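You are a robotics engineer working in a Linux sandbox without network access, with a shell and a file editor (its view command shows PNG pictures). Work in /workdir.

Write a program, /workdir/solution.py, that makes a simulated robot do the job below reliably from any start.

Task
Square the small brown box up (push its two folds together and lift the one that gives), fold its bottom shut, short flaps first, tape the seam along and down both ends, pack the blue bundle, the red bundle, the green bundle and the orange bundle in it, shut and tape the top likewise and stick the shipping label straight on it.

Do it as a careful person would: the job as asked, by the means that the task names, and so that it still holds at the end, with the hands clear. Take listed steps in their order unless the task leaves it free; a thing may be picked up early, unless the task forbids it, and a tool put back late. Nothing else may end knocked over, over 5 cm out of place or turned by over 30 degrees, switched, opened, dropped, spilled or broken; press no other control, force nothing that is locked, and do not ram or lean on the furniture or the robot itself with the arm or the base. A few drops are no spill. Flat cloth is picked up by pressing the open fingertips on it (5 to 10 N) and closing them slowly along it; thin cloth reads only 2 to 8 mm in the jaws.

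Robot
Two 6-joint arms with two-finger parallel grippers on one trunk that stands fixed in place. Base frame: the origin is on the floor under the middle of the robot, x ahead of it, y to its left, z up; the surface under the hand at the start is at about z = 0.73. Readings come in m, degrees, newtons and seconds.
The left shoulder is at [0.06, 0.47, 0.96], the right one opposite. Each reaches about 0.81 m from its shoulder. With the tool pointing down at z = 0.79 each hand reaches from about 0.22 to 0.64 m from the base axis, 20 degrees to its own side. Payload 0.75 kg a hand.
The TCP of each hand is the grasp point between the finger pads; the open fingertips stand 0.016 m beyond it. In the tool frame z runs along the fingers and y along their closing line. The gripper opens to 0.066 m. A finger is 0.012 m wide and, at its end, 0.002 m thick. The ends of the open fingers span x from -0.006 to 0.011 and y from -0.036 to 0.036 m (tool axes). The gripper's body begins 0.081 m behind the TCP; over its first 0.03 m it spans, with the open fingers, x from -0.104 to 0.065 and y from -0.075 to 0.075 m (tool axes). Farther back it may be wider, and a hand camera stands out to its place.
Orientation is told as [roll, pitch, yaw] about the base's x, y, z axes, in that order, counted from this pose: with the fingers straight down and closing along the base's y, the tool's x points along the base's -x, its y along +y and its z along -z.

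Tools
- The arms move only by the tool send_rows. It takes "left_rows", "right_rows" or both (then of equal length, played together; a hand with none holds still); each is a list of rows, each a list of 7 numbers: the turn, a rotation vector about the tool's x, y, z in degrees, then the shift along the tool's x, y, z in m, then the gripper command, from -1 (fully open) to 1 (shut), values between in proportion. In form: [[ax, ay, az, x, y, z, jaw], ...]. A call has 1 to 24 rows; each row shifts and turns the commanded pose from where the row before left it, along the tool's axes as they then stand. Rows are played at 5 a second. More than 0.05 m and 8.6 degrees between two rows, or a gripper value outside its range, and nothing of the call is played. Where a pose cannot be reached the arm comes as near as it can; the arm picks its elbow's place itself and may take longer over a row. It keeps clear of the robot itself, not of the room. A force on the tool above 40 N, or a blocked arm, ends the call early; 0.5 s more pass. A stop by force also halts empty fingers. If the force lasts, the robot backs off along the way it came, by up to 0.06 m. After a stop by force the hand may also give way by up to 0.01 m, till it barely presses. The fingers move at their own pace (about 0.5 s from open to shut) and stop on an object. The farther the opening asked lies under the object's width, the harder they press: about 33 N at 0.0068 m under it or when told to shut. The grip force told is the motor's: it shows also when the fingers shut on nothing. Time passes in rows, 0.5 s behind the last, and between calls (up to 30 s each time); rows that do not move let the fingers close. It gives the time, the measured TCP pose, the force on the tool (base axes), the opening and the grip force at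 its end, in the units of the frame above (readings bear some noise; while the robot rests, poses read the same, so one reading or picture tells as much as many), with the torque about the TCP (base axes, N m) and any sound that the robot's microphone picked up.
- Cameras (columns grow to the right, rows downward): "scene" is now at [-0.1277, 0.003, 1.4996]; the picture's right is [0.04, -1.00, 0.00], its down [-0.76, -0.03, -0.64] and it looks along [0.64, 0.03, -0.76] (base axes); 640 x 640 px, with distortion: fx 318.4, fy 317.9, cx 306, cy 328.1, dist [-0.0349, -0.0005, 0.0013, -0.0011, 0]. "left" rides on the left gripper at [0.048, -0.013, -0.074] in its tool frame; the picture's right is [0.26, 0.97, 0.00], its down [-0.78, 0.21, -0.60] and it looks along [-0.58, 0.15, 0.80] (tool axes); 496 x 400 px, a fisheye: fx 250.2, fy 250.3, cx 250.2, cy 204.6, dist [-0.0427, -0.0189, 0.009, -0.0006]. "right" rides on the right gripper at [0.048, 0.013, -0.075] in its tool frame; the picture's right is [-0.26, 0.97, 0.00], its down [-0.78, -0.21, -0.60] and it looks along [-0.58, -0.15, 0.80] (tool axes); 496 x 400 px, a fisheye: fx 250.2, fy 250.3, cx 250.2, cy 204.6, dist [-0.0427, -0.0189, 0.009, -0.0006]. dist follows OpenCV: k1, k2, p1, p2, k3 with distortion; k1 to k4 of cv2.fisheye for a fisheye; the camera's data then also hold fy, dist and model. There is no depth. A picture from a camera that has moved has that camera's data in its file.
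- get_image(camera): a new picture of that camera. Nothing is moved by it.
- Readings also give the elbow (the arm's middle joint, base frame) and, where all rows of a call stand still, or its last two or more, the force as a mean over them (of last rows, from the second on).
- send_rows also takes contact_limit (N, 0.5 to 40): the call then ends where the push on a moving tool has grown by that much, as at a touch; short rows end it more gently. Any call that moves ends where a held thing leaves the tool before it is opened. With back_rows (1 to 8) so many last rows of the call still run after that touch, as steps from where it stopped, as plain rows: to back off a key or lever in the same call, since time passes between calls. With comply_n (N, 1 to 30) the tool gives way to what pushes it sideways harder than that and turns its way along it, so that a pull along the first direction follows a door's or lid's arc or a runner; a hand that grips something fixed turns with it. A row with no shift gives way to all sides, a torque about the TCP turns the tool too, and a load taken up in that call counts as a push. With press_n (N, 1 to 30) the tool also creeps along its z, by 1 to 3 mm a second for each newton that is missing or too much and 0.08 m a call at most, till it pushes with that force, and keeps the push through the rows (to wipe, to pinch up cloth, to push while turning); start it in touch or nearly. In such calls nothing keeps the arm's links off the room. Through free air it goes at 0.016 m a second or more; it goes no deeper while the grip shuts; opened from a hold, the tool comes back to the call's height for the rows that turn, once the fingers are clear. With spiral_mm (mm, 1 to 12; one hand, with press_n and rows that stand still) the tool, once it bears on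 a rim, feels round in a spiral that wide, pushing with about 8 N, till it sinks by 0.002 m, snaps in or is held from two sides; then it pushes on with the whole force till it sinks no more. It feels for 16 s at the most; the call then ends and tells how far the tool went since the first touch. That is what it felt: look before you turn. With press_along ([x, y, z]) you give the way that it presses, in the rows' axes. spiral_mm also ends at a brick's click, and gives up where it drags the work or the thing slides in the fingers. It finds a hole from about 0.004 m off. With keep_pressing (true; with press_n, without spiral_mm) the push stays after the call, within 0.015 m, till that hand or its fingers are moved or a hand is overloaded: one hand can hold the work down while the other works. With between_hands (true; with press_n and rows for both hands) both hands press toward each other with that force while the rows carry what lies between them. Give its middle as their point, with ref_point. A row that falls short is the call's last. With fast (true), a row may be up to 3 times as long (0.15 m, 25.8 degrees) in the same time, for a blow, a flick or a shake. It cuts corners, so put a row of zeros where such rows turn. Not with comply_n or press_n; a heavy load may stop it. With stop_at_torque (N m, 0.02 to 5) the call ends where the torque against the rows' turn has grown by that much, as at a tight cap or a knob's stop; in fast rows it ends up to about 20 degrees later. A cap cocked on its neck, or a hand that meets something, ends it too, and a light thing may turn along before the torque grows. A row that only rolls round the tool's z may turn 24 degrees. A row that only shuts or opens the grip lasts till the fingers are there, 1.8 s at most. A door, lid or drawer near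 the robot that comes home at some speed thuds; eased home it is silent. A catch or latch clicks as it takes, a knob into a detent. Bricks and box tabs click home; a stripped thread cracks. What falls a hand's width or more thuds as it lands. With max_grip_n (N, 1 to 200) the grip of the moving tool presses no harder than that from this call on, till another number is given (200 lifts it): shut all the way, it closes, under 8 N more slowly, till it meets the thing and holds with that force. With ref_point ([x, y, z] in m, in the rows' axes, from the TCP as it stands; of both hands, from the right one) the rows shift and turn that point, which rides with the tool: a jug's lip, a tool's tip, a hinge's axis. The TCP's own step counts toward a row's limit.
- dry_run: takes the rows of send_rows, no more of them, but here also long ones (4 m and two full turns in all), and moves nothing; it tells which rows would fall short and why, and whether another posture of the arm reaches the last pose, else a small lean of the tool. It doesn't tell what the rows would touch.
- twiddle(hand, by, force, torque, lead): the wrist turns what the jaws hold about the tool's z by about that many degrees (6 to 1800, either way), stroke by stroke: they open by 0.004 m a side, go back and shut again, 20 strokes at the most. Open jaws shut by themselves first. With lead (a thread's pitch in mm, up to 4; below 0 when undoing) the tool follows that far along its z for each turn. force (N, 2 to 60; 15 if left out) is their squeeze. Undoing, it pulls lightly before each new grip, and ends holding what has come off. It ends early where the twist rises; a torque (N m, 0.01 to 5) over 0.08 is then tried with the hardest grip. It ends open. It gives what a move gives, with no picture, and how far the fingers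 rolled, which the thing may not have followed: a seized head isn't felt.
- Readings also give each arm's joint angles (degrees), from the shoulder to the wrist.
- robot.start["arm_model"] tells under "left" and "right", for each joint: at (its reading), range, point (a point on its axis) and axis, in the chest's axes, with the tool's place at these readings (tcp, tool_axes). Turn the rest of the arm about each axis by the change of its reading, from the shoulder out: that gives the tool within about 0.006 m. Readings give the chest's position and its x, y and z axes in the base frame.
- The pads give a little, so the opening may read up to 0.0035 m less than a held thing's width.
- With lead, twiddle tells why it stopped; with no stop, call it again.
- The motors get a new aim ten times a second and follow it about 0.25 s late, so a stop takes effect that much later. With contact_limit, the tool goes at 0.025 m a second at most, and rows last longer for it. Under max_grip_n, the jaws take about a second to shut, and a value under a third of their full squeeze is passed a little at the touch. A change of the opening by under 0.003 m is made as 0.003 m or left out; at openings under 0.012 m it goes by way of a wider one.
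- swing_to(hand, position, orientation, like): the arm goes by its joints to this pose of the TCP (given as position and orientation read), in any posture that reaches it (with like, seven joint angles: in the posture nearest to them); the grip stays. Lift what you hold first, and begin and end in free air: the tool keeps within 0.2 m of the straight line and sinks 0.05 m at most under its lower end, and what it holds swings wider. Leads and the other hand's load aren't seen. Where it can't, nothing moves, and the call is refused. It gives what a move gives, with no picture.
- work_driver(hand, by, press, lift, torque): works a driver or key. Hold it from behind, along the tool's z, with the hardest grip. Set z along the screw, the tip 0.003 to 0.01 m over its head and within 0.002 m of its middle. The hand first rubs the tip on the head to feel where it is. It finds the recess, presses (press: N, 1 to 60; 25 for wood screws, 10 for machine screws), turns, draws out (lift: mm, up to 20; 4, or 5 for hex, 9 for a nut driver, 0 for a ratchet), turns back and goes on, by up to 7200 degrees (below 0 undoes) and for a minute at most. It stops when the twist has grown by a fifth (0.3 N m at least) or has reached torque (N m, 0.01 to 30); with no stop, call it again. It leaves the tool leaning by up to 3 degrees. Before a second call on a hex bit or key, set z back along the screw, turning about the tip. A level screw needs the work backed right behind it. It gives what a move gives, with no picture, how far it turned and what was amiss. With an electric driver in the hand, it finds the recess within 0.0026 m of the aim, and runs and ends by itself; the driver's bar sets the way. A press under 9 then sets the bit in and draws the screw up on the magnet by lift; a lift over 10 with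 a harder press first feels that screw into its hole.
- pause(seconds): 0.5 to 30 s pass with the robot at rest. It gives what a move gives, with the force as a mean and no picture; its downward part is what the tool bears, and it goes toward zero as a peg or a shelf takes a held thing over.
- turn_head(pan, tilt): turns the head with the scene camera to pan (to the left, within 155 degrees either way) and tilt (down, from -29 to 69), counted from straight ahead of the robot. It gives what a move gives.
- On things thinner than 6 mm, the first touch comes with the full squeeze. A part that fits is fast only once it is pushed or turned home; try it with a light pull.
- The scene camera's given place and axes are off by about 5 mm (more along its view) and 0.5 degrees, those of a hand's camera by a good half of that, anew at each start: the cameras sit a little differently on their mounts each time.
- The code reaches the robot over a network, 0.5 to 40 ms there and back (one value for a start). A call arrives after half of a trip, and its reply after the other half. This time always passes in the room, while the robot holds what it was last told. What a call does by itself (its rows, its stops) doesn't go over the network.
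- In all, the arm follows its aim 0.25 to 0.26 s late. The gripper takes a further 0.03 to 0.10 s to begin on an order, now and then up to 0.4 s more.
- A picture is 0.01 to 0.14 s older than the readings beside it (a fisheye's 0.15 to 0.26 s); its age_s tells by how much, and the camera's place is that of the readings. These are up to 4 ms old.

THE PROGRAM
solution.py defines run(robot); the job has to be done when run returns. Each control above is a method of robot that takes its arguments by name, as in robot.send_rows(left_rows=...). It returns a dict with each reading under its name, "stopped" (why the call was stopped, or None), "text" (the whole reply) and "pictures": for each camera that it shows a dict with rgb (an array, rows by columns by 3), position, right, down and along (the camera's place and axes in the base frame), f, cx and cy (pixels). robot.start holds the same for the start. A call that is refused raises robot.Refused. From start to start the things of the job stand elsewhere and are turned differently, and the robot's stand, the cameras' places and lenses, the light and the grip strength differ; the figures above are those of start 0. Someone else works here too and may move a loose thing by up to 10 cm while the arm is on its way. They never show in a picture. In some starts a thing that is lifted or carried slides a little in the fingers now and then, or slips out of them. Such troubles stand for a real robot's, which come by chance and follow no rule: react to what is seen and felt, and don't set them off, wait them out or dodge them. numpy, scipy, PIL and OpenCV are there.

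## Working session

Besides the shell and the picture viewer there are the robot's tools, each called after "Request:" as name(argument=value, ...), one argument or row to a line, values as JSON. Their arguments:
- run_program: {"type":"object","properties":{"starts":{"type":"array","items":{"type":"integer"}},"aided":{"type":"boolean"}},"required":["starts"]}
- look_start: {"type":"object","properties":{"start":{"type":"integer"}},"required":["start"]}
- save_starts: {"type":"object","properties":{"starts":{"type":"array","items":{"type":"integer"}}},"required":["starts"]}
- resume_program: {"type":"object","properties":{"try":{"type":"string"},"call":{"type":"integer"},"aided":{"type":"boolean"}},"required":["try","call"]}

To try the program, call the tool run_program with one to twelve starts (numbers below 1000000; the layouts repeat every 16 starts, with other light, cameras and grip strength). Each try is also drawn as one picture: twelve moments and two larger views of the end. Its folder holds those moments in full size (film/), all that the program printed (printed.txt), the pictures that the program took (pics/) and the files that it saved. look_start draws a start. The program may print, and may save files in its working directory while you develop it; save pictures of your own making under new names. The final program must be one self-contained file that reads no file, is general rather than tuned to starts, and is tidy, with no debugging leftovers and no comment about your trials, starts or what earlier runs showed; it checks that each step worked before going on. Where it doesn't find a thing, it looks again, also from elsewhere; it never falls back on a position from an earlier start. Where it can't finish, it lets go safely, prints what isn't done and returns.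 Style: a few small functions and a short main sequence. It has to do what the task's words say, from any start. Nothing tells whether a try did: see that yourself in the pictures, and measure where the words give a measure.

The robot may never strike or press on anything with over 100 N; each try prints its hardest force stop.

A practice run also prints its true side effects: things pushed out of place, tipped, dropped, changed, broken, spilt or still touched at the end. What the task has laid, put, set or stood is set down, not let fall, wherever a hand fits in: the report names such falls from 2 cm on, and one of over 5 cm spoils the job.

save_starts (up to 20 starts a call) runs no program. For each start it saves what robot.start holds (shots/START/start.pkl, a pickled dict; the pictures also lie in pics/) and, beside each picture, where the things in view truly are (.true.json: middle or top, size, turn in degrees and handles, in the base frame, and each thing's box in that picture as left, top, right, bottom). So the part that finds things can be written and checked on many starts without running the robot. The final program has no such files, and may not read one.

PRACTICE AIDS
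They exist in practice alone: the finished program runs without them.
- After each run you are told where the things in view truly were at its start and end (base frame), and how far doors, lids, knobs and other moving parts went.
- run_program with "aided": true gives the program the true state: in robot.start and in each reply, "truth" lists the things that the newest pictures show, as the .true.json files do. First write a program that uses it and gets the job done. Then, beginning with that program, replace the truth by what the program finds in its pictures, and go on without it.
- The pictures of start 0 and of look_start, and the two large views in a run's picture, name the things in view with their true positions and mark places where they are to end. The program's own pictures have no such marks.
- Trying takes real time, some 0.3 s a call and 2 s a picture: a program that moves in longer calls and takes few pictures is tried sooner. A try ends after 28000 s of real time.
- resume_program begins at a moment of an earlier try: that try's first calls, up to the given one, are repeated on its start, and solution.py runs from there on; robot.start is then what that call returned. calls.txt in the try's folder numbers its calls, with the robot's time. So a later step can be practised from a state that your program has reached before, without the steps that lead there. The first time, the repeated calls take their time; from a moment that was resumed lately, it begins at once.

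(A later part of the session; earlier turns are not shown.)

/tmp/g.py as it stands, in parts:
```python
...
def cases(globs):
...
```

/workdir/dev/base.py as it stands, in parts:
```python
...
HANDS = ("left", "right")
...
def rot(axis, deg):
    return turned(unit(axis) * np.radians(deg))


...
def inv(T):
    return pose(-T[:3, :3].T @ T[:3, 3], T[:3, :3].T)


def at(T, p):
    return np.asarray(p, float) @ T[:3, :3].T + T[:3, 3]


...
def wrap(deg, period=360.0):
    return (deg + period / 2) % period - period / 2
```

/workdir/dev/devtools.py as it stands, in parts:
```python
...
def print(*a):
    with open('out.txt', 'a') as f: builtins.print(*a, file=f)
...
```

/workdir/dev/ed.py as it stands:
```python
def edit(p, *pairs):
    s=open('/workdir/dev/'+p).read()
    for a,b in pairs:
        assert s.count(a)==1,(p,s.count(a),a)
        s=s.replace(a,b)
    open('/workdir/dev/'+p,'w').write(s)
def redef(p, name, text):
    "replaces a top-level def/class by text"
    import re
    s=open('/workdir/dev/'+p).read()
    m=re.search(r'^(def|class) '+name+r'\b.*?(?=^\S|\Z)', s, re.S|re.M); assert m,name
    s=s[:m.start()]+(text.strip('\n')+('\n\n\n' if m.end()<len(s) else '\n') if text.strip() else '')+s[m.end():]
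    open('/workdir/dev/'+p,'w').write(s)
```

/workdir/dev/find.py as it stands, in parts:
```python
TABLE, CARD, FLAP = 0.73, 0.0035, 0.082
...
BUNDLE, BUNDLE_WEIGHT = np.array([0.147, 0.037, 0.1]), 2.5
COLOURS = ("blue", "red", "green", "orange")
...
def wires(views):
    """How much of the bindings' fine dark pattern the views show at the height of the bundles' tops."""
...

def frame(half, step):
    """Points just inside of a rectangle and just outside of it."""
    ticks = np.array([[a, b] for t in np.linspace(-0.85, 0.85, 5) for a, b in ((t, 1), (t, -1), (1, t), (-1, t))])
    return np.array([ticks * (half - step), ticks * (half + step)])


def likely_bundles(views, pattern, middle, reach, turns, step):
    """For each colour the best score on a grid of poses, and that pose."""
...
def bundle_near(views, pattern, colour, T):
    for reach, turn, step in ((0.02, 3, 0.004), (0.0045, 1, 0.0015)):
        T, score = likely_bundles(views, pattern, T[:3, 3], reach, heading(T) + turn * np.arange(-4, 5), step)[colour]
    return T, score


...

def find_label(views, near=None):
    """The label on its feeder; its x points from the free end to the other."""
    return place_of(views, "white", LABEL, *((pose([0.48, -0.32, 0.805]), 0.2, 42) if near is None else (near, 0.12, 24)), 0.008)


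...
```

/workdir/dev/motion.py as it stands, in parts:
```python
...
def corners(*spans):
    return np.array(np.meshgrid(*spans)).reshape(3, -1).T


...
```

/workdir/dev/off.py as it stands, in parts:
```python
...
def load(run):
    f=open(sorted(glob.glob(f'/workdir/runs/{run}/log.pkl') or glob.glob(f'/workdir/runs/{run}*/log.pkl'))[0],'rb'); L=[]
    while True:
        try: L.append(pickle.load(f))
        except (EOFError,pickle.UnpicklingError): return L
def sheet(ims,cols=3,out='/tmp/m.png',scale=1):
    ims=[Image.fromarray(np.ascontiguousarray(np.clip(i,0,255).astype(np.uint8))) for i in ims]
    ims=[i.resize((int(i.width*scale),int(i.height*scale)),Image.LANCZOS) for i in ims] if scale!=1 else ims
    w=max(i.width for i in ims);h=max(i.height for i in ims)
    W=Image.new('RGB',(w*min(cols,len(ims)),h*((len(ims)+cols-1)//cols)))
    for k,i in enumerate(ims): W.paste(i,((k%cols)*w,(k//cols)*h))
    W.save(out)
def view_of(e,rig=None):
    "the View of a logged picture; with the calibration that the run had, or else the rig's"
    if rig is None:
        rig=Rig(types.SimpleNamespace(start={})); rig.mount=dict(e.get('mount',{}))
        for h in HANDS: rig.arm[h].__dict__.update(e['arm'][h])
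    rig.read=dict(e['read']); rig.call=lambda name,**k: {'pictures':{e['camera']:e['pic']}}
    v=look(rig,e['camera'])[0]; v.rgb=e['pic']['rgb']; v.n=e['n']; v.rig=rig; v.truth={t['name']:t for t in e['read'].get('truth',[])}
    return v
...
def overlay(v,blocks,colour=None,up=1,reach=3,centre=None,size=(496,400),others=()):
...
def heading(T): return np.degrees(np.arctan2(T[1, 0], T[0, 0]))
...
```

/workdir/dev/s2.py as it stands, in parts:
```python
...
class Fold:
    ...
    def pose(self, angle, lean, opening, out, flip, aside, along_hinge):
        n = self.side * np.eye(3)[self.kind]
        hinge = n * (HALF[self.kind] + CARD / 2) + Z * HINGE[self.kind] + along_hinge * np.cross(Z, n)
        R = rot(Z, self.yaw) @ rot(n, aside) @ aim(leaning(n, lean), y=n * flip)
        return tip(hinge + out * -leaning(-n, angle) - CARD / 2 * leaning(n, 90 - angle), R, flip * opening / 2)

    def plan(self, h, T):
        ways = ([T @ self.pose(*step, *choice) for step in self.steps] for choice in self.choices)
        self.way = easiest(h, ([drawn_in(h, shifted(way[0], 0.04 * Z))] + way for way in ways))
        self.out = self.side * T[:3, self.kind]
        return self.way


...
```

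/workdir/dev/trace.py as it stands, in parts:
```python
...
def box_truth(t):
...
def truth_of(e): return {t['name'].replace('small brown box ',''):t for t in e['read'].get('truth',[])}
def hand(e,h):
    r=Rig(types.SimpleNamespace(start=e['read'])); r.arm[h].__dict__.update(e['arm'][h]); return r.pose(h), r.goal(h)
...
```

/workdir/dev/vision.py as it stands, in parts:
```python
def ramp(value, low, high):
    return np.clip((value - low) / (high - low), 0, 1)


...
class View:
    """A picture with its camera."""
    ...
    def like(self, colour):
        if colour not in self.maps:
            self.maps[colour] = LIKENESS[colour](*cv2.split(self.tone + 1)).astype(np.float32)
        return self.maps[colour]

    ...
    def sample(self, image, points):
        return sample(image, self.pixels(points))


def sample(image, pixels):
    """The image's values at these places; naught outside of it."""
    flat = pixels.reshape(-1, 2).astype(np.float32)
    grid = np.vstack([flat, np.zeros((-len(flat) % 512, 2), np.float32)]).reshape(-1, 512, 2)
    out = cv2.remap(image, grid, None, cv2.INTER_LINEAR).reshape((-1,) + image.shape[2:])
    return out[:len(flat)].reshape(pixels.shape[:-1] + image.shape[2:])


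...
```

```bash
cd /workdir; cat > /tmp/h2.py <<'EOF'
exec(open('dev/off.py').read())
import sys
run,lo,hi,colour=sys.argv[1],int(sys.argv[2]),int(sys.argv[3]),sys.argv[4]
L=load(run)
ref=[e for e in L if e['n']==hi+4][0]
ims=[]
T=pickle.loads(ref['seen'])['bundles'][colour]
for e in L:
    if 'pic' in e and lo<=e['n']<=hi and e['camera']!='right':
        v=view_of(e)
        d=np.linalg.norm(v.T[:3,3]-T[:3,3])
        ims.append(overlay(v,[(T,BUNDLE/2)],None,up=d*(5 if v.fisheye else 4),centre=T[:3,3],size=(400,330)))
sheet(ims,3)
EOF
python3 dev/trace.py 087_start70 45 68 2>&1 | cut -c1-110; python3 /tmp/h2.py 087_start70 48 60 blue
```

```text
== 087_start70 1030 calls 1212.5 s
63 square_up/make_room/move_aside box[446 -10 734] az90 roll2 th2  L[-0 -1 1]
67 square_up/make_room/move_aside box[446 -10 734] az90 roll2 th2  L[-1 -0 -1]
68 square_up/make_room/move_aside box[446 -10 734] az90 roll2 th2  L[-0 1 -1]
```

View /tmp/m.png

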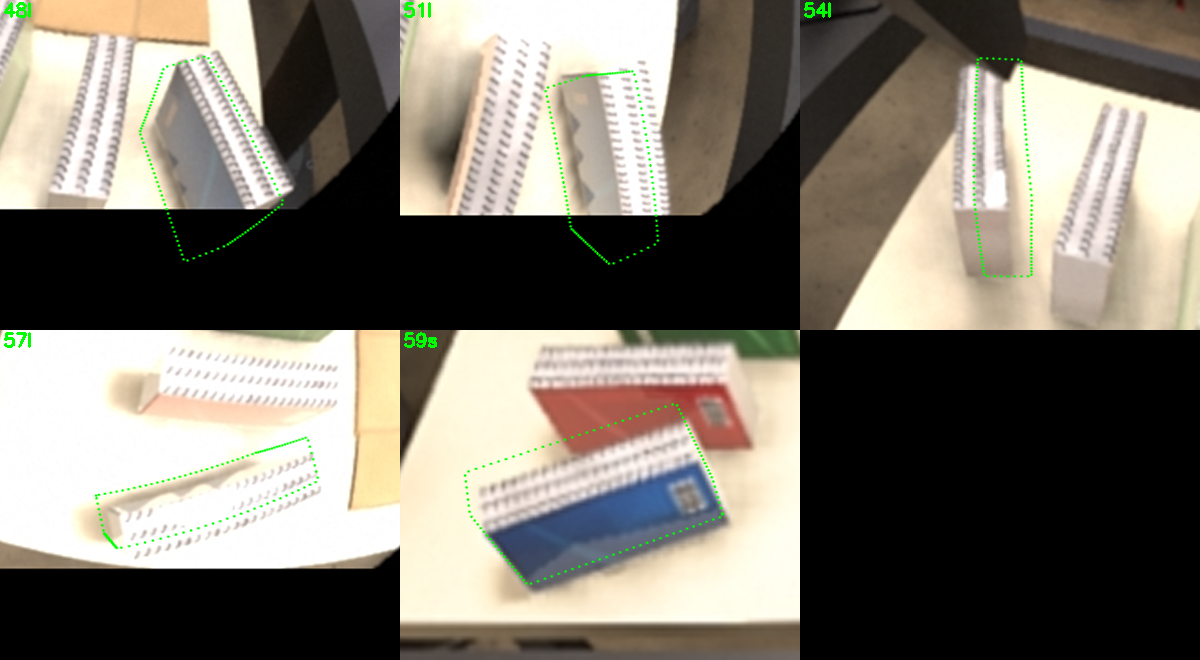

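```bash
cd /workdir; cat > /tmp/mk.py <<'EOF'
exec(open('dev/off.py').read())
import sys,os
os.makedirs('/tmp/bb',exist_ok=True)
for d in sorted(glob.glob('runs/08[567]_start*')):
    run=os.path.basename(d); L=load(run); cases=[]; off=None
    for i,e in enumerate(L):
        if 'pic' in e and e['camera']=='scene' and ('survey_bundles' in e['stack'] or 'take_bundle' in e['stack']):
            if 'survey_bundles' in e['stack']:
                pics=[x for x in L[:i+1] if 'pic' in x][-5:]; kind='survey'
                if 'take_bearings' in e['stack']:
                    first=[x for x in L[:i+1] if 'pic' in x][1:6]
                    for x in first: x['arm']={h:{**x['arm'][h],'offset':e['arm'][h]['offset']} for h in HANDS}; x['mount']=e['mount']
                    pics=first+pics
            else: pics=L[i-1:i+1]; kind='hover'
            tr={}
            for x in pics: tr.update({t['name']:t for t in x['read']['truth']})
            seen=pickle.loads(e['seen'])
            if off is None:
                b=[t for k,t in tr.items() if 'box' in k][0]; off=seen['box']['T'][:2,3]-b['centre'][:2]
            vs=[(x['camera'],x['pic'],view_of(x).T) for x in pics]
            cases.append(dict(run=run,n=e['n'],kind=kind,views=vs,truth={c:t for c in COLOURS for k,t in tr.items() if c+' bundle' in k},stored=seen['bundles'],off=off,hand=view_of(pics[0]).rig.pose('left')))
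    pickle.dump(cases,open(f'/tmp/bb/{run}.pkl','wb'))
    print(run,len(cases),sum(c['kind']=='survey' for c in cases),np.round(off*1000),end='; ',flush=True)
EOF
python3 /tmp/mk.py; du -sh /tmp/bb; df -h /tmp /workdir | cat
```

```text
4.0K	/tmp/bb
Filesystem      Size  Used Avail Use% Mounted on
/dev/vda        252G   12G   70G  15% /
/dev/vda        252G   12G   70G  15% /Traceback (most recent call last):
  File "/tmp/mk.py", line 19, in <module>
    b=[t for k,t in tr.items() if 'box' in k][0]; off=seen['box']['T'][:2,3]-b['centre'][:2]
                                                                             ~^^^^^^^^^^
KeyError: 'centre'
```

```bash
cd /workdir; python3 - <<'EOF'
exec(open('dev/off.py').read())
L=load('087_start70')
for t in [e for e in L if e['n']==59][0]['read']['truth']: print(str(t)[:330])
EOF
cat dev/trace.py | head -30
```

```text
{'name': 'small brown box', 'centre': [0.446, 0.073, 0.732], 'size': [0.22, 0.121, 0.004], 'yaw': -90.0, 'tilt': 0, 'foot_top_z': [0.73, 0.733]}
{'name': 'blue bundle', 'centre': [0.312, 0.346, 0.78], 'size': [0.147, 0.037, 0.1], 'yaw': 113.0, 'tilt': 0, 'foot_top_z': [0.73, 0.83]}
{'name': 'small brown box inside', 'top': [0.391, 0.073, 0.816], 'size': [0.208, 0.153], 'yaw': -90.0}
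{'name': 'red bundle', 'centre': [0.409, 0.339, 0.78], 'size': [0.147, 0.037, 0.1], 'yaw': 91.0, 'tilt': 0, 'foot_top_z': [0.73, 0.83]}
{'name': 'green bundle', 'centre': [0.501, 0.31, 0.78], 'size': [0.147, 0.037, 0.1], 'yaw': -89.0, 'tilt': 0, 'foot_top_z': [0.73, 0.83]}
{'name': 'orange bundle', 'centre': [0.611, 0.317, 0.78], 'size': [0.147, 0.037, 0.1], 'yaw': -138.0, 'tilt': 0, 'foot_top_z': [0.73, 0.83]}
{'name': 'shipping label', 'centre': [0.521, -0.29, 0.805], 'size': [0.076, 0.114, 0.0], 'yaw': -90.0, 'tilt': 0, 'foot_top_z': [0.804, 0.806]}
{'name': 'red tape gun', 'centre': [0.45, -0.443, 0.759], 'size': [0.307, 0.125, 0.058], 'yaw': 5.0, 'tilt': 0, 'foot_top_z': [0.73, 0.788], 'handles': [[0.358, -0.468, 0.759]]}
{'name': 'label feeder', 'centre': [0.547, -0.29, 0.767], 'size': [0.12, 0.118, 0.075], 'yaw': -90.0, 'tilt': 0, 'foot_top_z': [0.73, 0.805]}
# trace.py RUN [from [to]] [-f step] : true state per call
exec(open('/workdir/dev/off.py').read())
import sys, argparse, warnings; warnings.simplefilter("ignore")
def box_truth(t):
    th=t['left wall']['now'] if 'left wall' in t else t['right wall']['now'] if 'right wall' in t else 180-t['back wall']['now']
    c,s=np.cos(np.radians(th)),np.sin(np.radians(th)); d=np.array([-c,s,0]); o=np.array([s,c,0])
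    W={'front':np.array([0,-.08425,0]),'back':np.array([-.165*c,-.0825+.165*s+.00175,0]),'left':np.array([.11,-.0825,0])+.0825*d+.00175*o,'right':np.array([-.11,-.0825,0])+.0825*d-.00175*o}
    A=[];Q=[]
    for k,v in t.items():
        w=k.split()
        if k=='small brown box': A.append(W['front']); Q.append(v['centre'])
        elif w[0] in W and w[-1]=='wall': A.append(W[w[0]]); Q.append(v['centre'])
        elif w[0] in W and w[-1]=='flap': A.append(W[w[0]]+Z*(1 if w[1]=='top' else -1)*(.061 if w[0] in ('front','back') else .057)); Q.append(v['pivot'])
    A,Q=np.array(A),np.array(Q); R=Rot.align_vectors(Q-Q.mean(0),A-A.mean(0))[0].as_matrix()
    return pose(Q.mean(0)+R@([-.0825*c,-.0825+.0825*s,0]-A.mean(0)),R),th
def truth_of(e): return {t['name'].replace('small brown box ',''):t for t in e['read'].get('truth',[])}
def hand(e,h):
    r=Rig(types.SimpleNamespace(start=e['read'])); r.arm[h].__dict__.update(e['arm'][h]); return r.pose(h), r.goal(h)
mm=lambda v: ' '.join(f'{x*1000:.0f}' for x in v)
def state(e,things=''):
    t=truth_of(e); out=''
    try:
        B,th=box_truth(t); up=abs(B[2,2])
        fl=sorted((k[0] if k[0]!='b' else 'b',round(v['now'])) for k,v in t.items() if 'flap' in k and (('top' in k)==(B[2,2]>0) if up>.7 else abs(v['now'])>3 and v['now']<80))
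        out=f"box[{mm(B[:3,3])}] az{heading(B):.0f}"+(f" tilt{np.degrees(np.arccos(min(1,up))):.0f}" if .02<up<.9995 else '')+(f" roll{np.degrees(np.arcsin(B[2,0])):.0f}" if abs(B[2,0])>.02 else '')+f" th{th:.0f} "+' '.join(f'{k}{v}' for k,v in fl if v)
    except Exception as x: B=None
    for h in HANDS:
        if h+'_rows' in e['args'] or e['args'].get('hand')==h:
            P,G=hand(e,h); out+=f" {h[0].upper()}[{mm(P[:3,3]-G[:3,3])}]"
            if 'F' in things: out+=f"F{np.round(e['read'][h+'_contact_force']).astype(int)}"
```

```bash
cd /workdir; python3 - <<'EOF'
s=open('/tmp/mk.py').read()
s=s.replace("b=[t for k,t in tr.items() if 'box' in k][0]; off=seen['box']['T'][:2,3]-b['centre'][:2]","B,th=box_truth(truth_of(e)); off=seen['box']['T'][:2,3]-B[:2,3]")
s=s.replace("import sys,os","import sys,os\nsrc=open('dev/trace.py').read(); exec(src[src.index('import sys'):src.index('def hand(')])")
open('/tmp/mk.py','w').write(s)
EOF
python3 /tmp/mk.py; du -sh /tmp/bb
```

```text
085_start33 8 1 [-1.  0.]; 085_start36 8 1 [-2.  4.]; 37M	/tmp/bbTraceback (most recent call last):
  File "/tmp/mk.py", line 20, in <module>
    B,th=box_truth(truth_of(e)); off=seen['box']['T'][:2,3]-B[:2,3]
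         ~~~~~~~~~^^^^^^^^^^^^^
  File "<string>", line 3, in box_truth
KeyError: 'back wall'
```

```bash
cd /workdir; python3 - <<'EOF'
s=open('/tmp/mk.py').read()
s=s.replace("B,th=box_truth(truth_of(e)); off=seen['box']['T'][:2,3]-B[:2,3]","B,th=box_truth({k:v for x in L[:i+1] for k,v in truth_of(x).items()}); off=seen['box']['T'][:2,3]-B[:2,3]")
open('/tmp/mk.py','w').write(s)
EOF
python3 /tmp/mk.py; du -sh /tmp/bb
```

```text
085_start33 8 1 [-1. -0.]; 085_start36 8 1 [-2.  4.]; 085_start38 8 1 [ 1. -1.]; 085_start47 6 1 [-7. -1.]; 085_start51 4 1 [1. 1.]; 085_start58 8 1 [-3.  2.]; 085_start59 10 2 [ 2. -2.]; 085_start61 8 1 [2. 3.]; 086_start48 10 2 [-10.  -1.]; 086_start49 8 1 [-0. -2.]; 086_start50 8 1 [ 0. -4.]; 086_start51 8 1 [0. 1.]; 086_start52 8 1 [-1.  5.]; 086_start53 9 1 [-1.  2.]; 086_start54 8 1 [ 1. -2.]; 086_start55 9 1 [1. 2.]; 086_start56 11 2 [-7. -2.]; 086_start57 12 3 [3. 2.]; 086_start60 8 1 [2. 3.]; 086_start61 8 1 [2. 3.]; 087_start57 10 2 [3. 1.]; 087_start62 8 1 [-1. -4.]; 087_start63 6 1 [-9. -2.]; 087_start64 8 1 [-8.  0.]; 087_start65 8 1 [-0. -1.]; 087_start66 8 1 [-0. -4.]; 087_start67 8 1 [-0.  1.]; 087_start68 8 1 [-1.  4.]; 087_start69 31 12 [-1.  1.]; 087_start70 14 3 [ 1. -1.]; 650M	/tmp/bb
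```

```bash
cd /workdir; cat > /tmp/bench.py <<'EOF'
exec(open('/workdir/dev/off.py').read())
import sys,os
def cases(pat='*',kind=None):
    for f in sorted(glob.glob(f'/tmp/bb/{pat}.pkl')):
        for c in pickle.load(open(f,'rb')):
            if kind and c['kind']!=kind: continue
            vs=[]
            for name,pic,T in c['views']:
                v=View(name,pic); v.T=T; v.rgb=pic['rgb']; v.n=c['n']; vs.append(v)
            c['views']=vs
            yield c
def true_pose(c,colour):
    t=c['truth'][colour]; return pose([*(np.array(t['centre'][:2])+c['off']),TABLE+0.05],rot(Z,t['yaw']))
def miss(T,G):
    d=(inv(G)@T)[:2,3]*1000; return np.array([*d,wrap(heading(T)-heading(G),180)])
EOF
cat > /tmp/h3.py <<'EOF'
exec(open('/tmp/bench.py').read())
c=next(cases('087_start70','survey')); vs=c['views']; G=true_pose(c,'blue')
pat=wires(vs); step=0.004
P=cv2.GaussianBlur(pat,(0,0),step/0.004)
face = np.insert(frame(BUNDLE[::2] / 2, max(step, 0.004)), 1, 0, axis=2)
rows, rim = corners(np.linspace(-0.07, 0.07, 15), (-0.012, 0, 0.012), 0), np.insert(frame(BUNDLE[:2] / 2, 0.003 + step / 2)[1], 2, 0, axis=1)
for dy in np.arange(-0.02,0.0201,0.004):
    T=G@pose([0,dy,0]); R=T[:3,:3]; p=T[:3,3]
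    on,off=(sample(P,((p+q@R.T)[...,1::-1]-[-0.1,0.15])/0.002).mean() for q in (rows,rim))
    cv=[]
    for v in vs:
        near=p+np.sign((v.T[:3,3]-p)@R[:,1])*R[:,1]*BUNDLE[1]/2
        cv.append(np.tanh(3*-np.diff(v.sample(v.like('blue'),near+face@R.T),axis=0)[0]).mean())
    print(round(dy*1000),round(float(on),2),round(float(off),2),np.round(cv,2))
sheet([np.dstack([pat[::-1,::-1]*255]*3)[100:,100:350]],1,scale=2)
EOF
python3 /tmp/h3.py
```

```text
-20 0.11 0.08 [-0.    0.    0.06  0.   -0.   -0.    0.    0.   -0.    0.3 ]
-16 0.24 0.06 [ 0.    0.    0.07  0.   -0.    0.    0.    0.   -0.    0.4 ]
-12 0.22 0.11 [-0.    0.    0.11  0.   -0.   -0.    0.    0.   -0.    0.5 ]
-8 0.11 0.13 [ 0.    0.    0.16  0.   -0.    0.04  0.    0.   -0.    0.46]
-4 0.2 0.11 [ 0.    0.    0.19  0.   -0.    0.03  0.    0.    0.    0.34]
0 0.26 0.07 [-0.    0.    0.28 -0.   -0.    0.    0.    0.   -0.    0.46]
4 0.13 0.06 [ 0.    0.    0.29 -0.    0.    0.    0.    0.   -0.    0.53]
8 0.13 0.07 [ 0.    0.    0.09 -0.   -0.    0.   -0.    0.   -0.    0.43]
12 0.22 0.04 [ 0.    0.   -0.14  0.   -0.    0.    0.    0.   -0.    0.24]
16 0.11 0.02 [ 0.    0.   -0.09 -0.    0.    0.01  0.    0.   -0.    0.15]
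20 0.05 0.07 [ 0.    0.   -0.   -0.   -0.    0.   -0.    0.   -0.    0.14]
```

View /tmp/m.png

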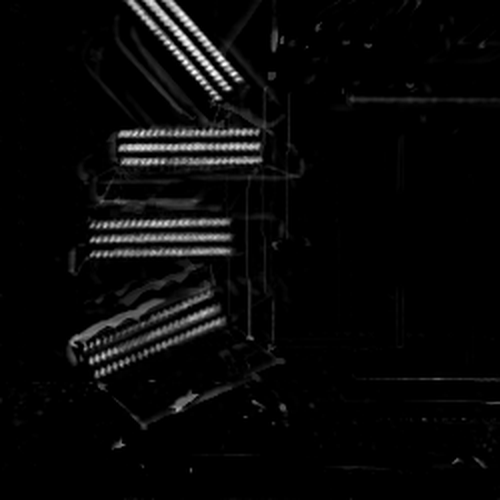

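```bash
cd /workdir; cat > /tmp/h4.py <<'EOF'
exec(open('/tmp/bench.py').read())
# mean profile of the pattern across and along true bundles
acc=[];acl=[]
for c in cases('08[56]*[0-5]','survey'):
    pat=wires(c['views'])
    for colour in c['truth']:
        if c['truth'][colour]['tilt'] or abs(c['truth'][colour]['centre'][2]-.78)>.002: continue
        G=true_pose(c,colour)
        g=np.array([[at(G,[x,y,0]) for x in np.arange(-.09,.0901,.002)] for y in np.arange(-.03,.0301,.001)])
        im=sample(pat,(g[...,1::-1]-[-0.1,0.15])/0.002); acc.append(im)
A=np.array(acc); print(len(A))
print(np.round(A[:,:,15:-15].mean((0,2)),2)); print(np.round(A[:,10:-10].mean((0,1)),2))
sheet([np.dstack([a*255]*3) for a in A[:36]],6,scale=2)
EOF
python3 /tmp/h4.py
```

```text
44
[0.02 0.02 0.03 0.04 0.04 0.04 0.05 0.06 0.08 0.11 0.15 0.2  0.26 0.32 0.37 0.4  0.41 0.39 0.36 0.31 0.26 0.22 0.21 0.23 0.27 0.32 0.39 0.46 0.52 0.56 0.56 0.53 0.48 0.41 0.34 0.27 0.23 0.21 0.22
 0.25 0.28 0.32 0.37 0.4  0.41 0.4  0.37 0.32 0.26 0.19 0.14 0.1  0.07 0.05 0.04 0.03 0.03 0.03 0.04 0.04 0.03]
[0.01 0.02 0.02 0.02 0.03 0.04 0.04 0.06 0.08 0.13 0.21 0.27 0.29 0.31 0.34 0.33 0.31 0.33 0.34 0.32 0.33 0.35 0.33 0.32 0.34 0.34 0.32 0.33 0.34 0.32 0.33 0.34 0.33 0.32 0.33 0.34 0.32 0.33 0.34
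 0.33 0.33 0.34 0.34 0.33 0.34 0.34 0.33 0.33 0.34 0.34 0.33 0.34 0.34 0.32 0.33 0.34 0.33 0.32 0.34 0.33 0.32 0.32 0.33 0.33 0.32 0.34 0.33 0.32 0.33 0.33 0.32 0.32 0.34 0.32 0.32 0.33 0.32 0.3
 0.29 0.26 0.19 0.11 0.06 0.05 0.04 0.03 0.02 0.02 0.01 0.01 0.01]
```

View /tmp/m.png

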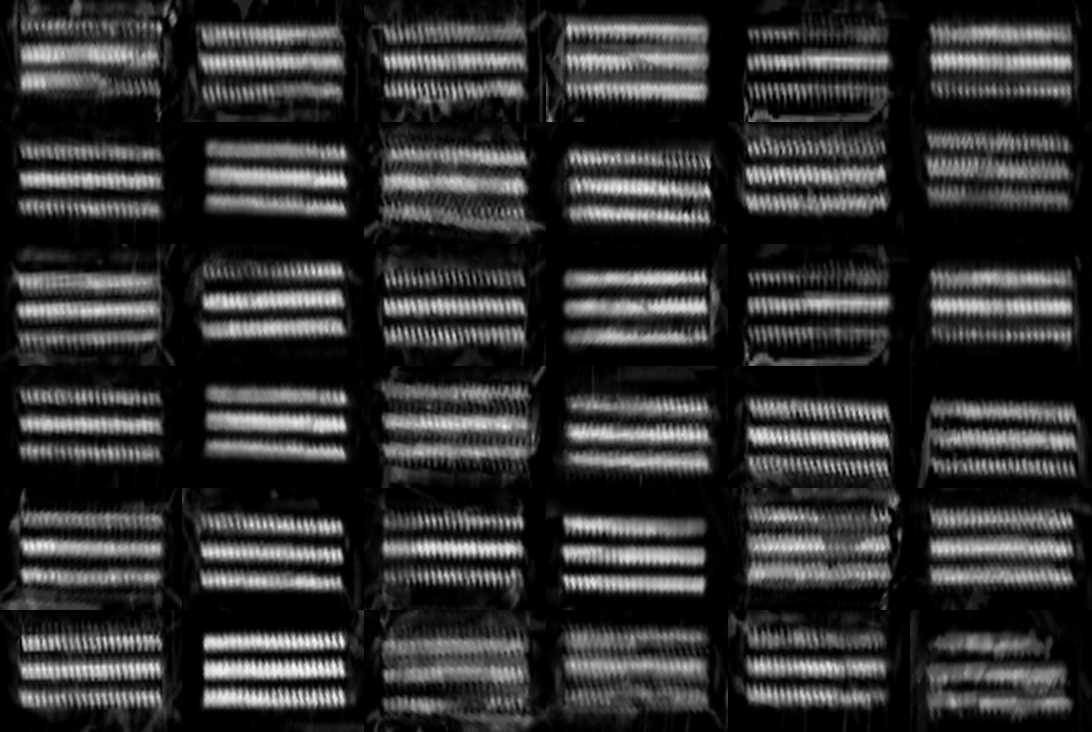

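```bash
cd /workdir; cat > /tmp/h5.py <<'EOF'
exec(open('/tmp/bench.py').read())
old=dict(wires=wires,likely_bundles=likely_bundles,bundle_near=bundle_near)
def wires2(views):
    grid, found, told = plan(TABLE + BUNDLE[2], 0.002), 0, 0.1
    strokes = [cv2.line(np.zeros((9, 9), np.uint8), (x, y), (8 - x, 8 - y), 1) for k in (0, 2, 4, 6) for x, y in ((k, 0), (8, k))]
    for view in views:
        tone = view.sample(view.tone, grid)
        grey = tone.max(axis=2)
        paper = np.min([cv2.morphologyEx(grey, cv2.MORPH_CLOSE, k) for k in strokes],axis=0) if LINES else cv2.morphologyEx(grey, cv2.MORPH_CLOSE, np.ones((5, 5)))
        seen = view.sample(cv2.erode(cv2.dilate(view.tone.max(axis=2), np.ones((9, 9))), np.ones((13, 13))), grid) > 80
        trust = seen * ((view.T[2, 3] - grid[..., 2]) / np.linalg.norm(grid - view.T[:3, 3], axis=2)) ** 3
        found = found + trust * ramp((paper - grey) / (paper + 20), 0.01, 0.12) * ramp(tone.min(axis=2) / (grey + 1), 0.65, 0.8) * (paper > 90)
        told = told + trust
    return (found / told).astype(np.float32)
def likely2(views, pattern, middle, reach, turns, step):
    ticks = np.arange(-reach, reach + step / 2, step)
    places, pattern = middle + corners(ticks, ticks, 0), cv2.GaussianBlur(pattern, (0, 0), step / 0.004)
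    colours = [np.dstack([view.like(colour) for colour in COLOURS]) for view in views]
    face = np.insert(frame(BUNDLE[::2] / 2, max(step, 0.004)), 1, 0, axis=2)
    rows = corners(np.linspace(-0.067, 0.067, 15), (-0.014, 0, 0.014), 0)
    rim = np.vstack([corners(np.linspace(-0.06, 0.06, 7), (-0.028, 0.028), 0), corners((-0.076 - step / 2, 0.076 + step / 2), (-0.014, 0, 0.014), 0)])
    scores = []
    for R in (rot(Z, turn) for turn in turns):
        on, off = (sample(pattern, ((places[:, None] + p @ R.T)[..., 1::-1] - [-0.1, 0.15]) / 0.002).mean(axis=1) for p in (rows, rim))
        covers = 0
        for view, like in zip(views, colours):
            near = places + np.sign((view.T[:3, 3] - places) @ R[:, 1])[:, None] * R[:, 1] * BUNDLE[1] / 2
            covers = covers + np.tanh(3 * -np.diff(view.sample(like, near[:, None, None] + face @ R.T), axis=1)[:, 0]).mean(axis=1)
        scores.append((BASE + on - OFF * off)[:, None] * np.maximum(covers / len(views) + (0.05 if step>0.01 else COV), 0))
    best = [np.unravel_index(s.argmax(), s.shape) + (s.max(),) for s in np.moveaxis(scores, 2, 0)]
    return {colour: (pose(places[j], rot(Z, turns[i])), score) for colour, (i, j, score) in zip(COLOURS, best)}
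V={'old':None,'a':(0,.15,.7,.05),'b':(1,.15,.7,.05),'c':(0,.05,1,.3),'d':(1,.05,1,.3)}
res={k:[] for k in V}
rng=np.random.default_rng(0)
for c in cases(sys.argv[1]):
    vs=c['views']; ok=[k for k,t in c['truth'].items() if not t['tilt'] and abs(t['centre'][2]-.78)<.002 and k in c['stored']]
    if c['kind']=='hover': ok=[k for k in ok if np.linalg.norm(c['stored'][k][:2,3]-c['hand'][:2,3])<.05]
    elif not c['stored']: ok=list(c['truth'])
    starts={k:true_pose(c,k)@pose([*rng.uniform(-.01,.01,2),0],rot(Z,rng.uniform(-6,6))) for k in ok}
    for name,par in V.items():
        if par: LINES,BASE,OFF,COV=par; wires=wires2; likely_bundles=likely2
        else: globals().update(old)
        pat=wires(vs)
        for k in ok:
            T,s=bundle_near(vs,pat,k,starts[k]); res[name].append((c['run'],c['n'],c['kind'],k,float(s),*miss(T,true_pose(c,k))))
pickle.dump(res,open(sys.argv[2],'wb'))
EOF
cat > /tmp/h6.py <<'EOF'
import pickle,numpy as np,sys
R=[pickle.load(open(f,'rb')) for f in sys.argv[1:]]
for name in R[0]:
  for kind in ('survey','hover'):
    r=[x for q in R for x in q[name] if x[2]==kind]; A=np.array([x[4:] for x in r])
    if not len(r): continue
    print(name,kind,len(r),'sd',A[:,1:].std(0).round(1),'|y|>7:',(abs(A[:,2])>7).sum(),'|x|>9:',(abs(A[:,1])>9).sum(),'a>3',(abs(A[:,3])>3.5).sum(),'minscore',np.percentile(A[:,0],[0,5,50]).round(3),[(x[0][2:].replace('start',''),x[1],x[3][0],round(x[6])) for x in r if abs(x[6])>7][:6])
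EOF
(OMP_NUM_THREADS=1 timeout 560 python3 /tmp/h5.py '08[56]*' /tmp/r1.pkl & OMP_NUM_THREADS=1 timeout 560 python3 /tmp/h5.py '087*' /tmp/r2.pkl; wait); python3 /tmp/h6.py /tmp/r1.pkl /tmp/r2.pkl
```

```text
old survey 150 sd [2.1 2.9 0.8] |y|>7: 1 |x|>9: 0 a>3 0 minscore [0.043 0.057 0.157] [('7_70', 101, 'b', -15)]
old hover 227 sd [5.2 2.8 1.4] |y|>7: 3 |x|>9: 15 a>3 2 minscore [0.028 0.046 0.191] [('6_49', 66, 'b', -15), ('7_64', 586, 'g', 14), ('7_70', 128, 'b', -14)]
a survey 150 sd [2.1 2.5 0.8] |y|>7: 0 |x|>9: 0 a>3 0 minscore [0.05  0.066 0.182] []
a hover 227 sd [5.1 2.3 1.5] |y|>7: 1 |x|>9: 19 a>3 3 minscore [0.03  0.05  0.209] [('7_57', 656, 'o', -8)]
b survey 150 sd [2.4 2.7 0.9] |y|>7: 2 |x|>9: 0 a>3 0 minscore [0.027 0.035 0.097] [('5_61', 59, 'o', -7), ('6_61', 59, 'o', -7)]
b hover 227 sd [5.5 2.9 1.3] |y|>7: 5 |x|>9: 20 a>3 1 minscore [0.016 0.029 0.139] [('6_49', 66, 'b', -15), ('6_56', 595, 'g', 7), ('6_56', 659, 'o', -8), ('7_57', 656, 'o', -13), ('7_64', 586, 'g', 14)]
c survey 150 sd [2.1 2.5 0.6] |y|>7: 0 |x|>9: 0 a>3 0 minscore [0.122 0.178 0.305] []
c hover 227 sd [2.7 2.3 0.9] |y|>7: 1 |x|>9: 0 a>3 0 minscore [0.147 0.189 0.303] [('6_56', 659, 'o', -8)]
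d survey 150 sd [2.7 2.6 0.8] |y|>7: 2 |x|>9: 1 a>3 0 minscore [0.049 0.071 0.141] [('5_58', 59, 'o', 7), ('6_61', 59, 'o', -7)]
d hover 227 sd [3.8 2.5 0.9] |y|>7: 5 |x|>9: 9 a>3 0 minscore [0.061 0.099 0.183] [('6_56', 511, 'b', -7), ('6_56', 553, 'r', 8), ('6_56', 595, 'g', 7), ('6_56', 659, 'o', -8), ('6_56', 692, 'o', -7)]
```

```bash
cd /workdir; python3 - <<'EOF'
exec(open('dev/ed.py').read())
src=open('dev/find.py').read()
a=src.index('def frame(half, step):'); b=src.index('def find_label(')
new='''def likely_bundles(views, pattern, middle, reach, turns, step, leeway):
    """For each colour the best pose on a grid, by the three bindings on a bundle's top and by its covers, with its score."""
    ticks, line = np.arange(-reach, reach + step / 2, step), np.linspace(-0.85, 0.85, 5)
    places, pattern = middle + corners(ticks, ticks, 0), cv2.GaussianBlur(pattern, (0, 0), step / 0.004)
    colours = [np.dstack([view.like(colour) for colour in COLOURS]) for view in views]
    face = np.vstack([corners(line, 0, (-1, 1)), corners((-1, 1), 0, line)]) * (BUNDLE / 2 + np.reshape([-1, 1], (2, 1, 1)) * max(step, 0.004))
    rows, end = corners(np.linspace(-0.067, 0.067, 15), (-0.014, 0, 0.014), 0), 0.076 + step / 2
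    beside = np.vstack([corners(np.linspace(-0.06, 0.06, 7), (-0.028, 0.028), 0), corners((-end, end), (-0.014, 0, 0.014), 0)])
    scores = []
    for R in (rot(Z, turn) for turn in turns):
        on, off = (sample(pattern, ((places[:, None] + p @ R.T)[..., 1::-1] - [-0.1, 0.15]) / 0.002).mean(axis=1) for p in (rows, beside))
        covers = 0
        for view, like in zip(views, colours):
            near = places + np.sign((view.T[:3, 3] - places) @ R[:, 1])[:, None] * R[:, 1] * BUNDLE[1] / 2
            covers = covers + np.tanh(3 * -np.diff(view.sample(like, near[:, None, None] + face @ R.T), axis=1)[:, 0]).mean(axis=1)
        scores.append((0.05 + on - off)[:, None] * np.maximum(covers / len(views) + leeway, 0))
    best = [np.unravel_index(s.argmax(), s.shape) + (s.max(),) for s in np.moveaxis(scores, 2, 0)]
    return {colour: (pose(places[j], rot(Z, turns[i])), score) for colour, (i, j, score) in zip(COLOURS, best)}


def bundle_near(views, pattern, colour, T):
    for reach, turn, step in ((0.02, 3, 0.004), (0.0045, 1, 0.0015)):
        T, score = likely_bundles(views, pattern, T[:3, 3], reach, heading(T) + turn * np.arange(-4, 5), step, 0.3)[colour]
    return T, score


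def find_bundles(views, colours):
    """The poses of these bundles, where they stand on the table, each with its score."""
    pattern = wires(views)
    rough = likely_bundles(views, pattern, np.array([0.5, 0.3, TABLE + BUNDLE[2] / 2]), 0.3, np.arange(0, 180, 12), 0.012, 0.05)
    return {colour: bundle_near(views, pattern, colour, rough[colour][0]) for colour in colours}


'''
open('dev/find.py','w').write(src[:a]+new+src[b:])
EOF
grep -n "frame(" dev/*.py | grep -v steps; cat > /tmp/h7.py <<'EOF'
exec(open('/tmp/bench.py').read())
out=[]
for c in cases(sys.argv[1],'survey'):
    vs=c['views']; ok=list(c['stored']) or list(COLOURS)
    pattern=wires(vs)
    rough = likely_bundles(vs, pattern, np.array([0.5, 0.3, TABLE + BUNDLE[2] / 2]), 0.3, np.arange(0, 180, 12), 0.012, 0.05)
    for k in ok:
        if k not in c['truth']: continue
        T,s=bundle_near(vs,pattern,k,rough[k][0]); m=miss(T,true_pose(c,k)); r=miss(rough[k][0],true_pose(c,k)); out.append([rough[k][1],s,*m,*r])
        if abs(m[1])>7 or abs(m[0])>9 or abs(r[:2]).max()>16: print(c['run'],c['n'],k,m.round(),r.round(),round(float(rough[k][1]),3))
    for k in set(COLOURS)-set(ok): print('absent',round(float(rough[k][1]),3),end=' ')
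A=np.array(out); print(len(A),A.std(0).round(2),A.min(0).round(3),abs(A).max(0).round(2))
EOF
(OMP_NUM_THREADS=1 timeout 560 python3 /tmp/h7.py '08[56]*' & OMP_NUM_THREADS=1 timeout 560 python3 /tmp/h7.py '087*'; wait)
```

```text
dev/devtools.py:22:    f, stack, seen = sys._getframe(1), [], None
absent 0.021 absent 0.018 absent 0.015 absent 0.043 absent 0.019 absent 0.012 absent 0.044 absent 0.019 absent 0.012 absent 0.043 absent 0.019 absent 0.013 absent 0.043 absent 0.019 absent 0.012 absent 0.044 absent 0.019 absent 0.012 absent 0.043 absent 0.019 absent 0.012 absent 0.043 absent 0.019 absent 0.012 absent 0.043 absent 0.019 absent 0.012 absent 0.043 absent 0.019 absent 0.013 absent 0.043 absent 0.019 absent 0.012 absent 0.044 absent 0.019 absent 0.012 60 [0.04 0.1  2.35 2.3  0.64 4.17 3.56 3.94] [  0.023   0.121  -4.974  -4.239  -1.    -12.1    -7.379  -7.   ] [ 0.18  0.49  4.97  6.37  1.   12.1   8.63  7.  ]
absent 0.016 absent 0.014 absent 0.019 absent 0.011 absent 0.018 absent 0.022 absent 0.014 absent 0.016 absent 0.02 absent 0.012 90 [0.05 0.08 1.86 2.51 0.78 4.36 3.67 3.78] [  0.031   0.141  -4.673  -6.111  -2.    -11.571  -7.637  -8.   ] [ 0.25  0.55  4.67  6.45  2.   11.57  7.64  8.  ]
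```

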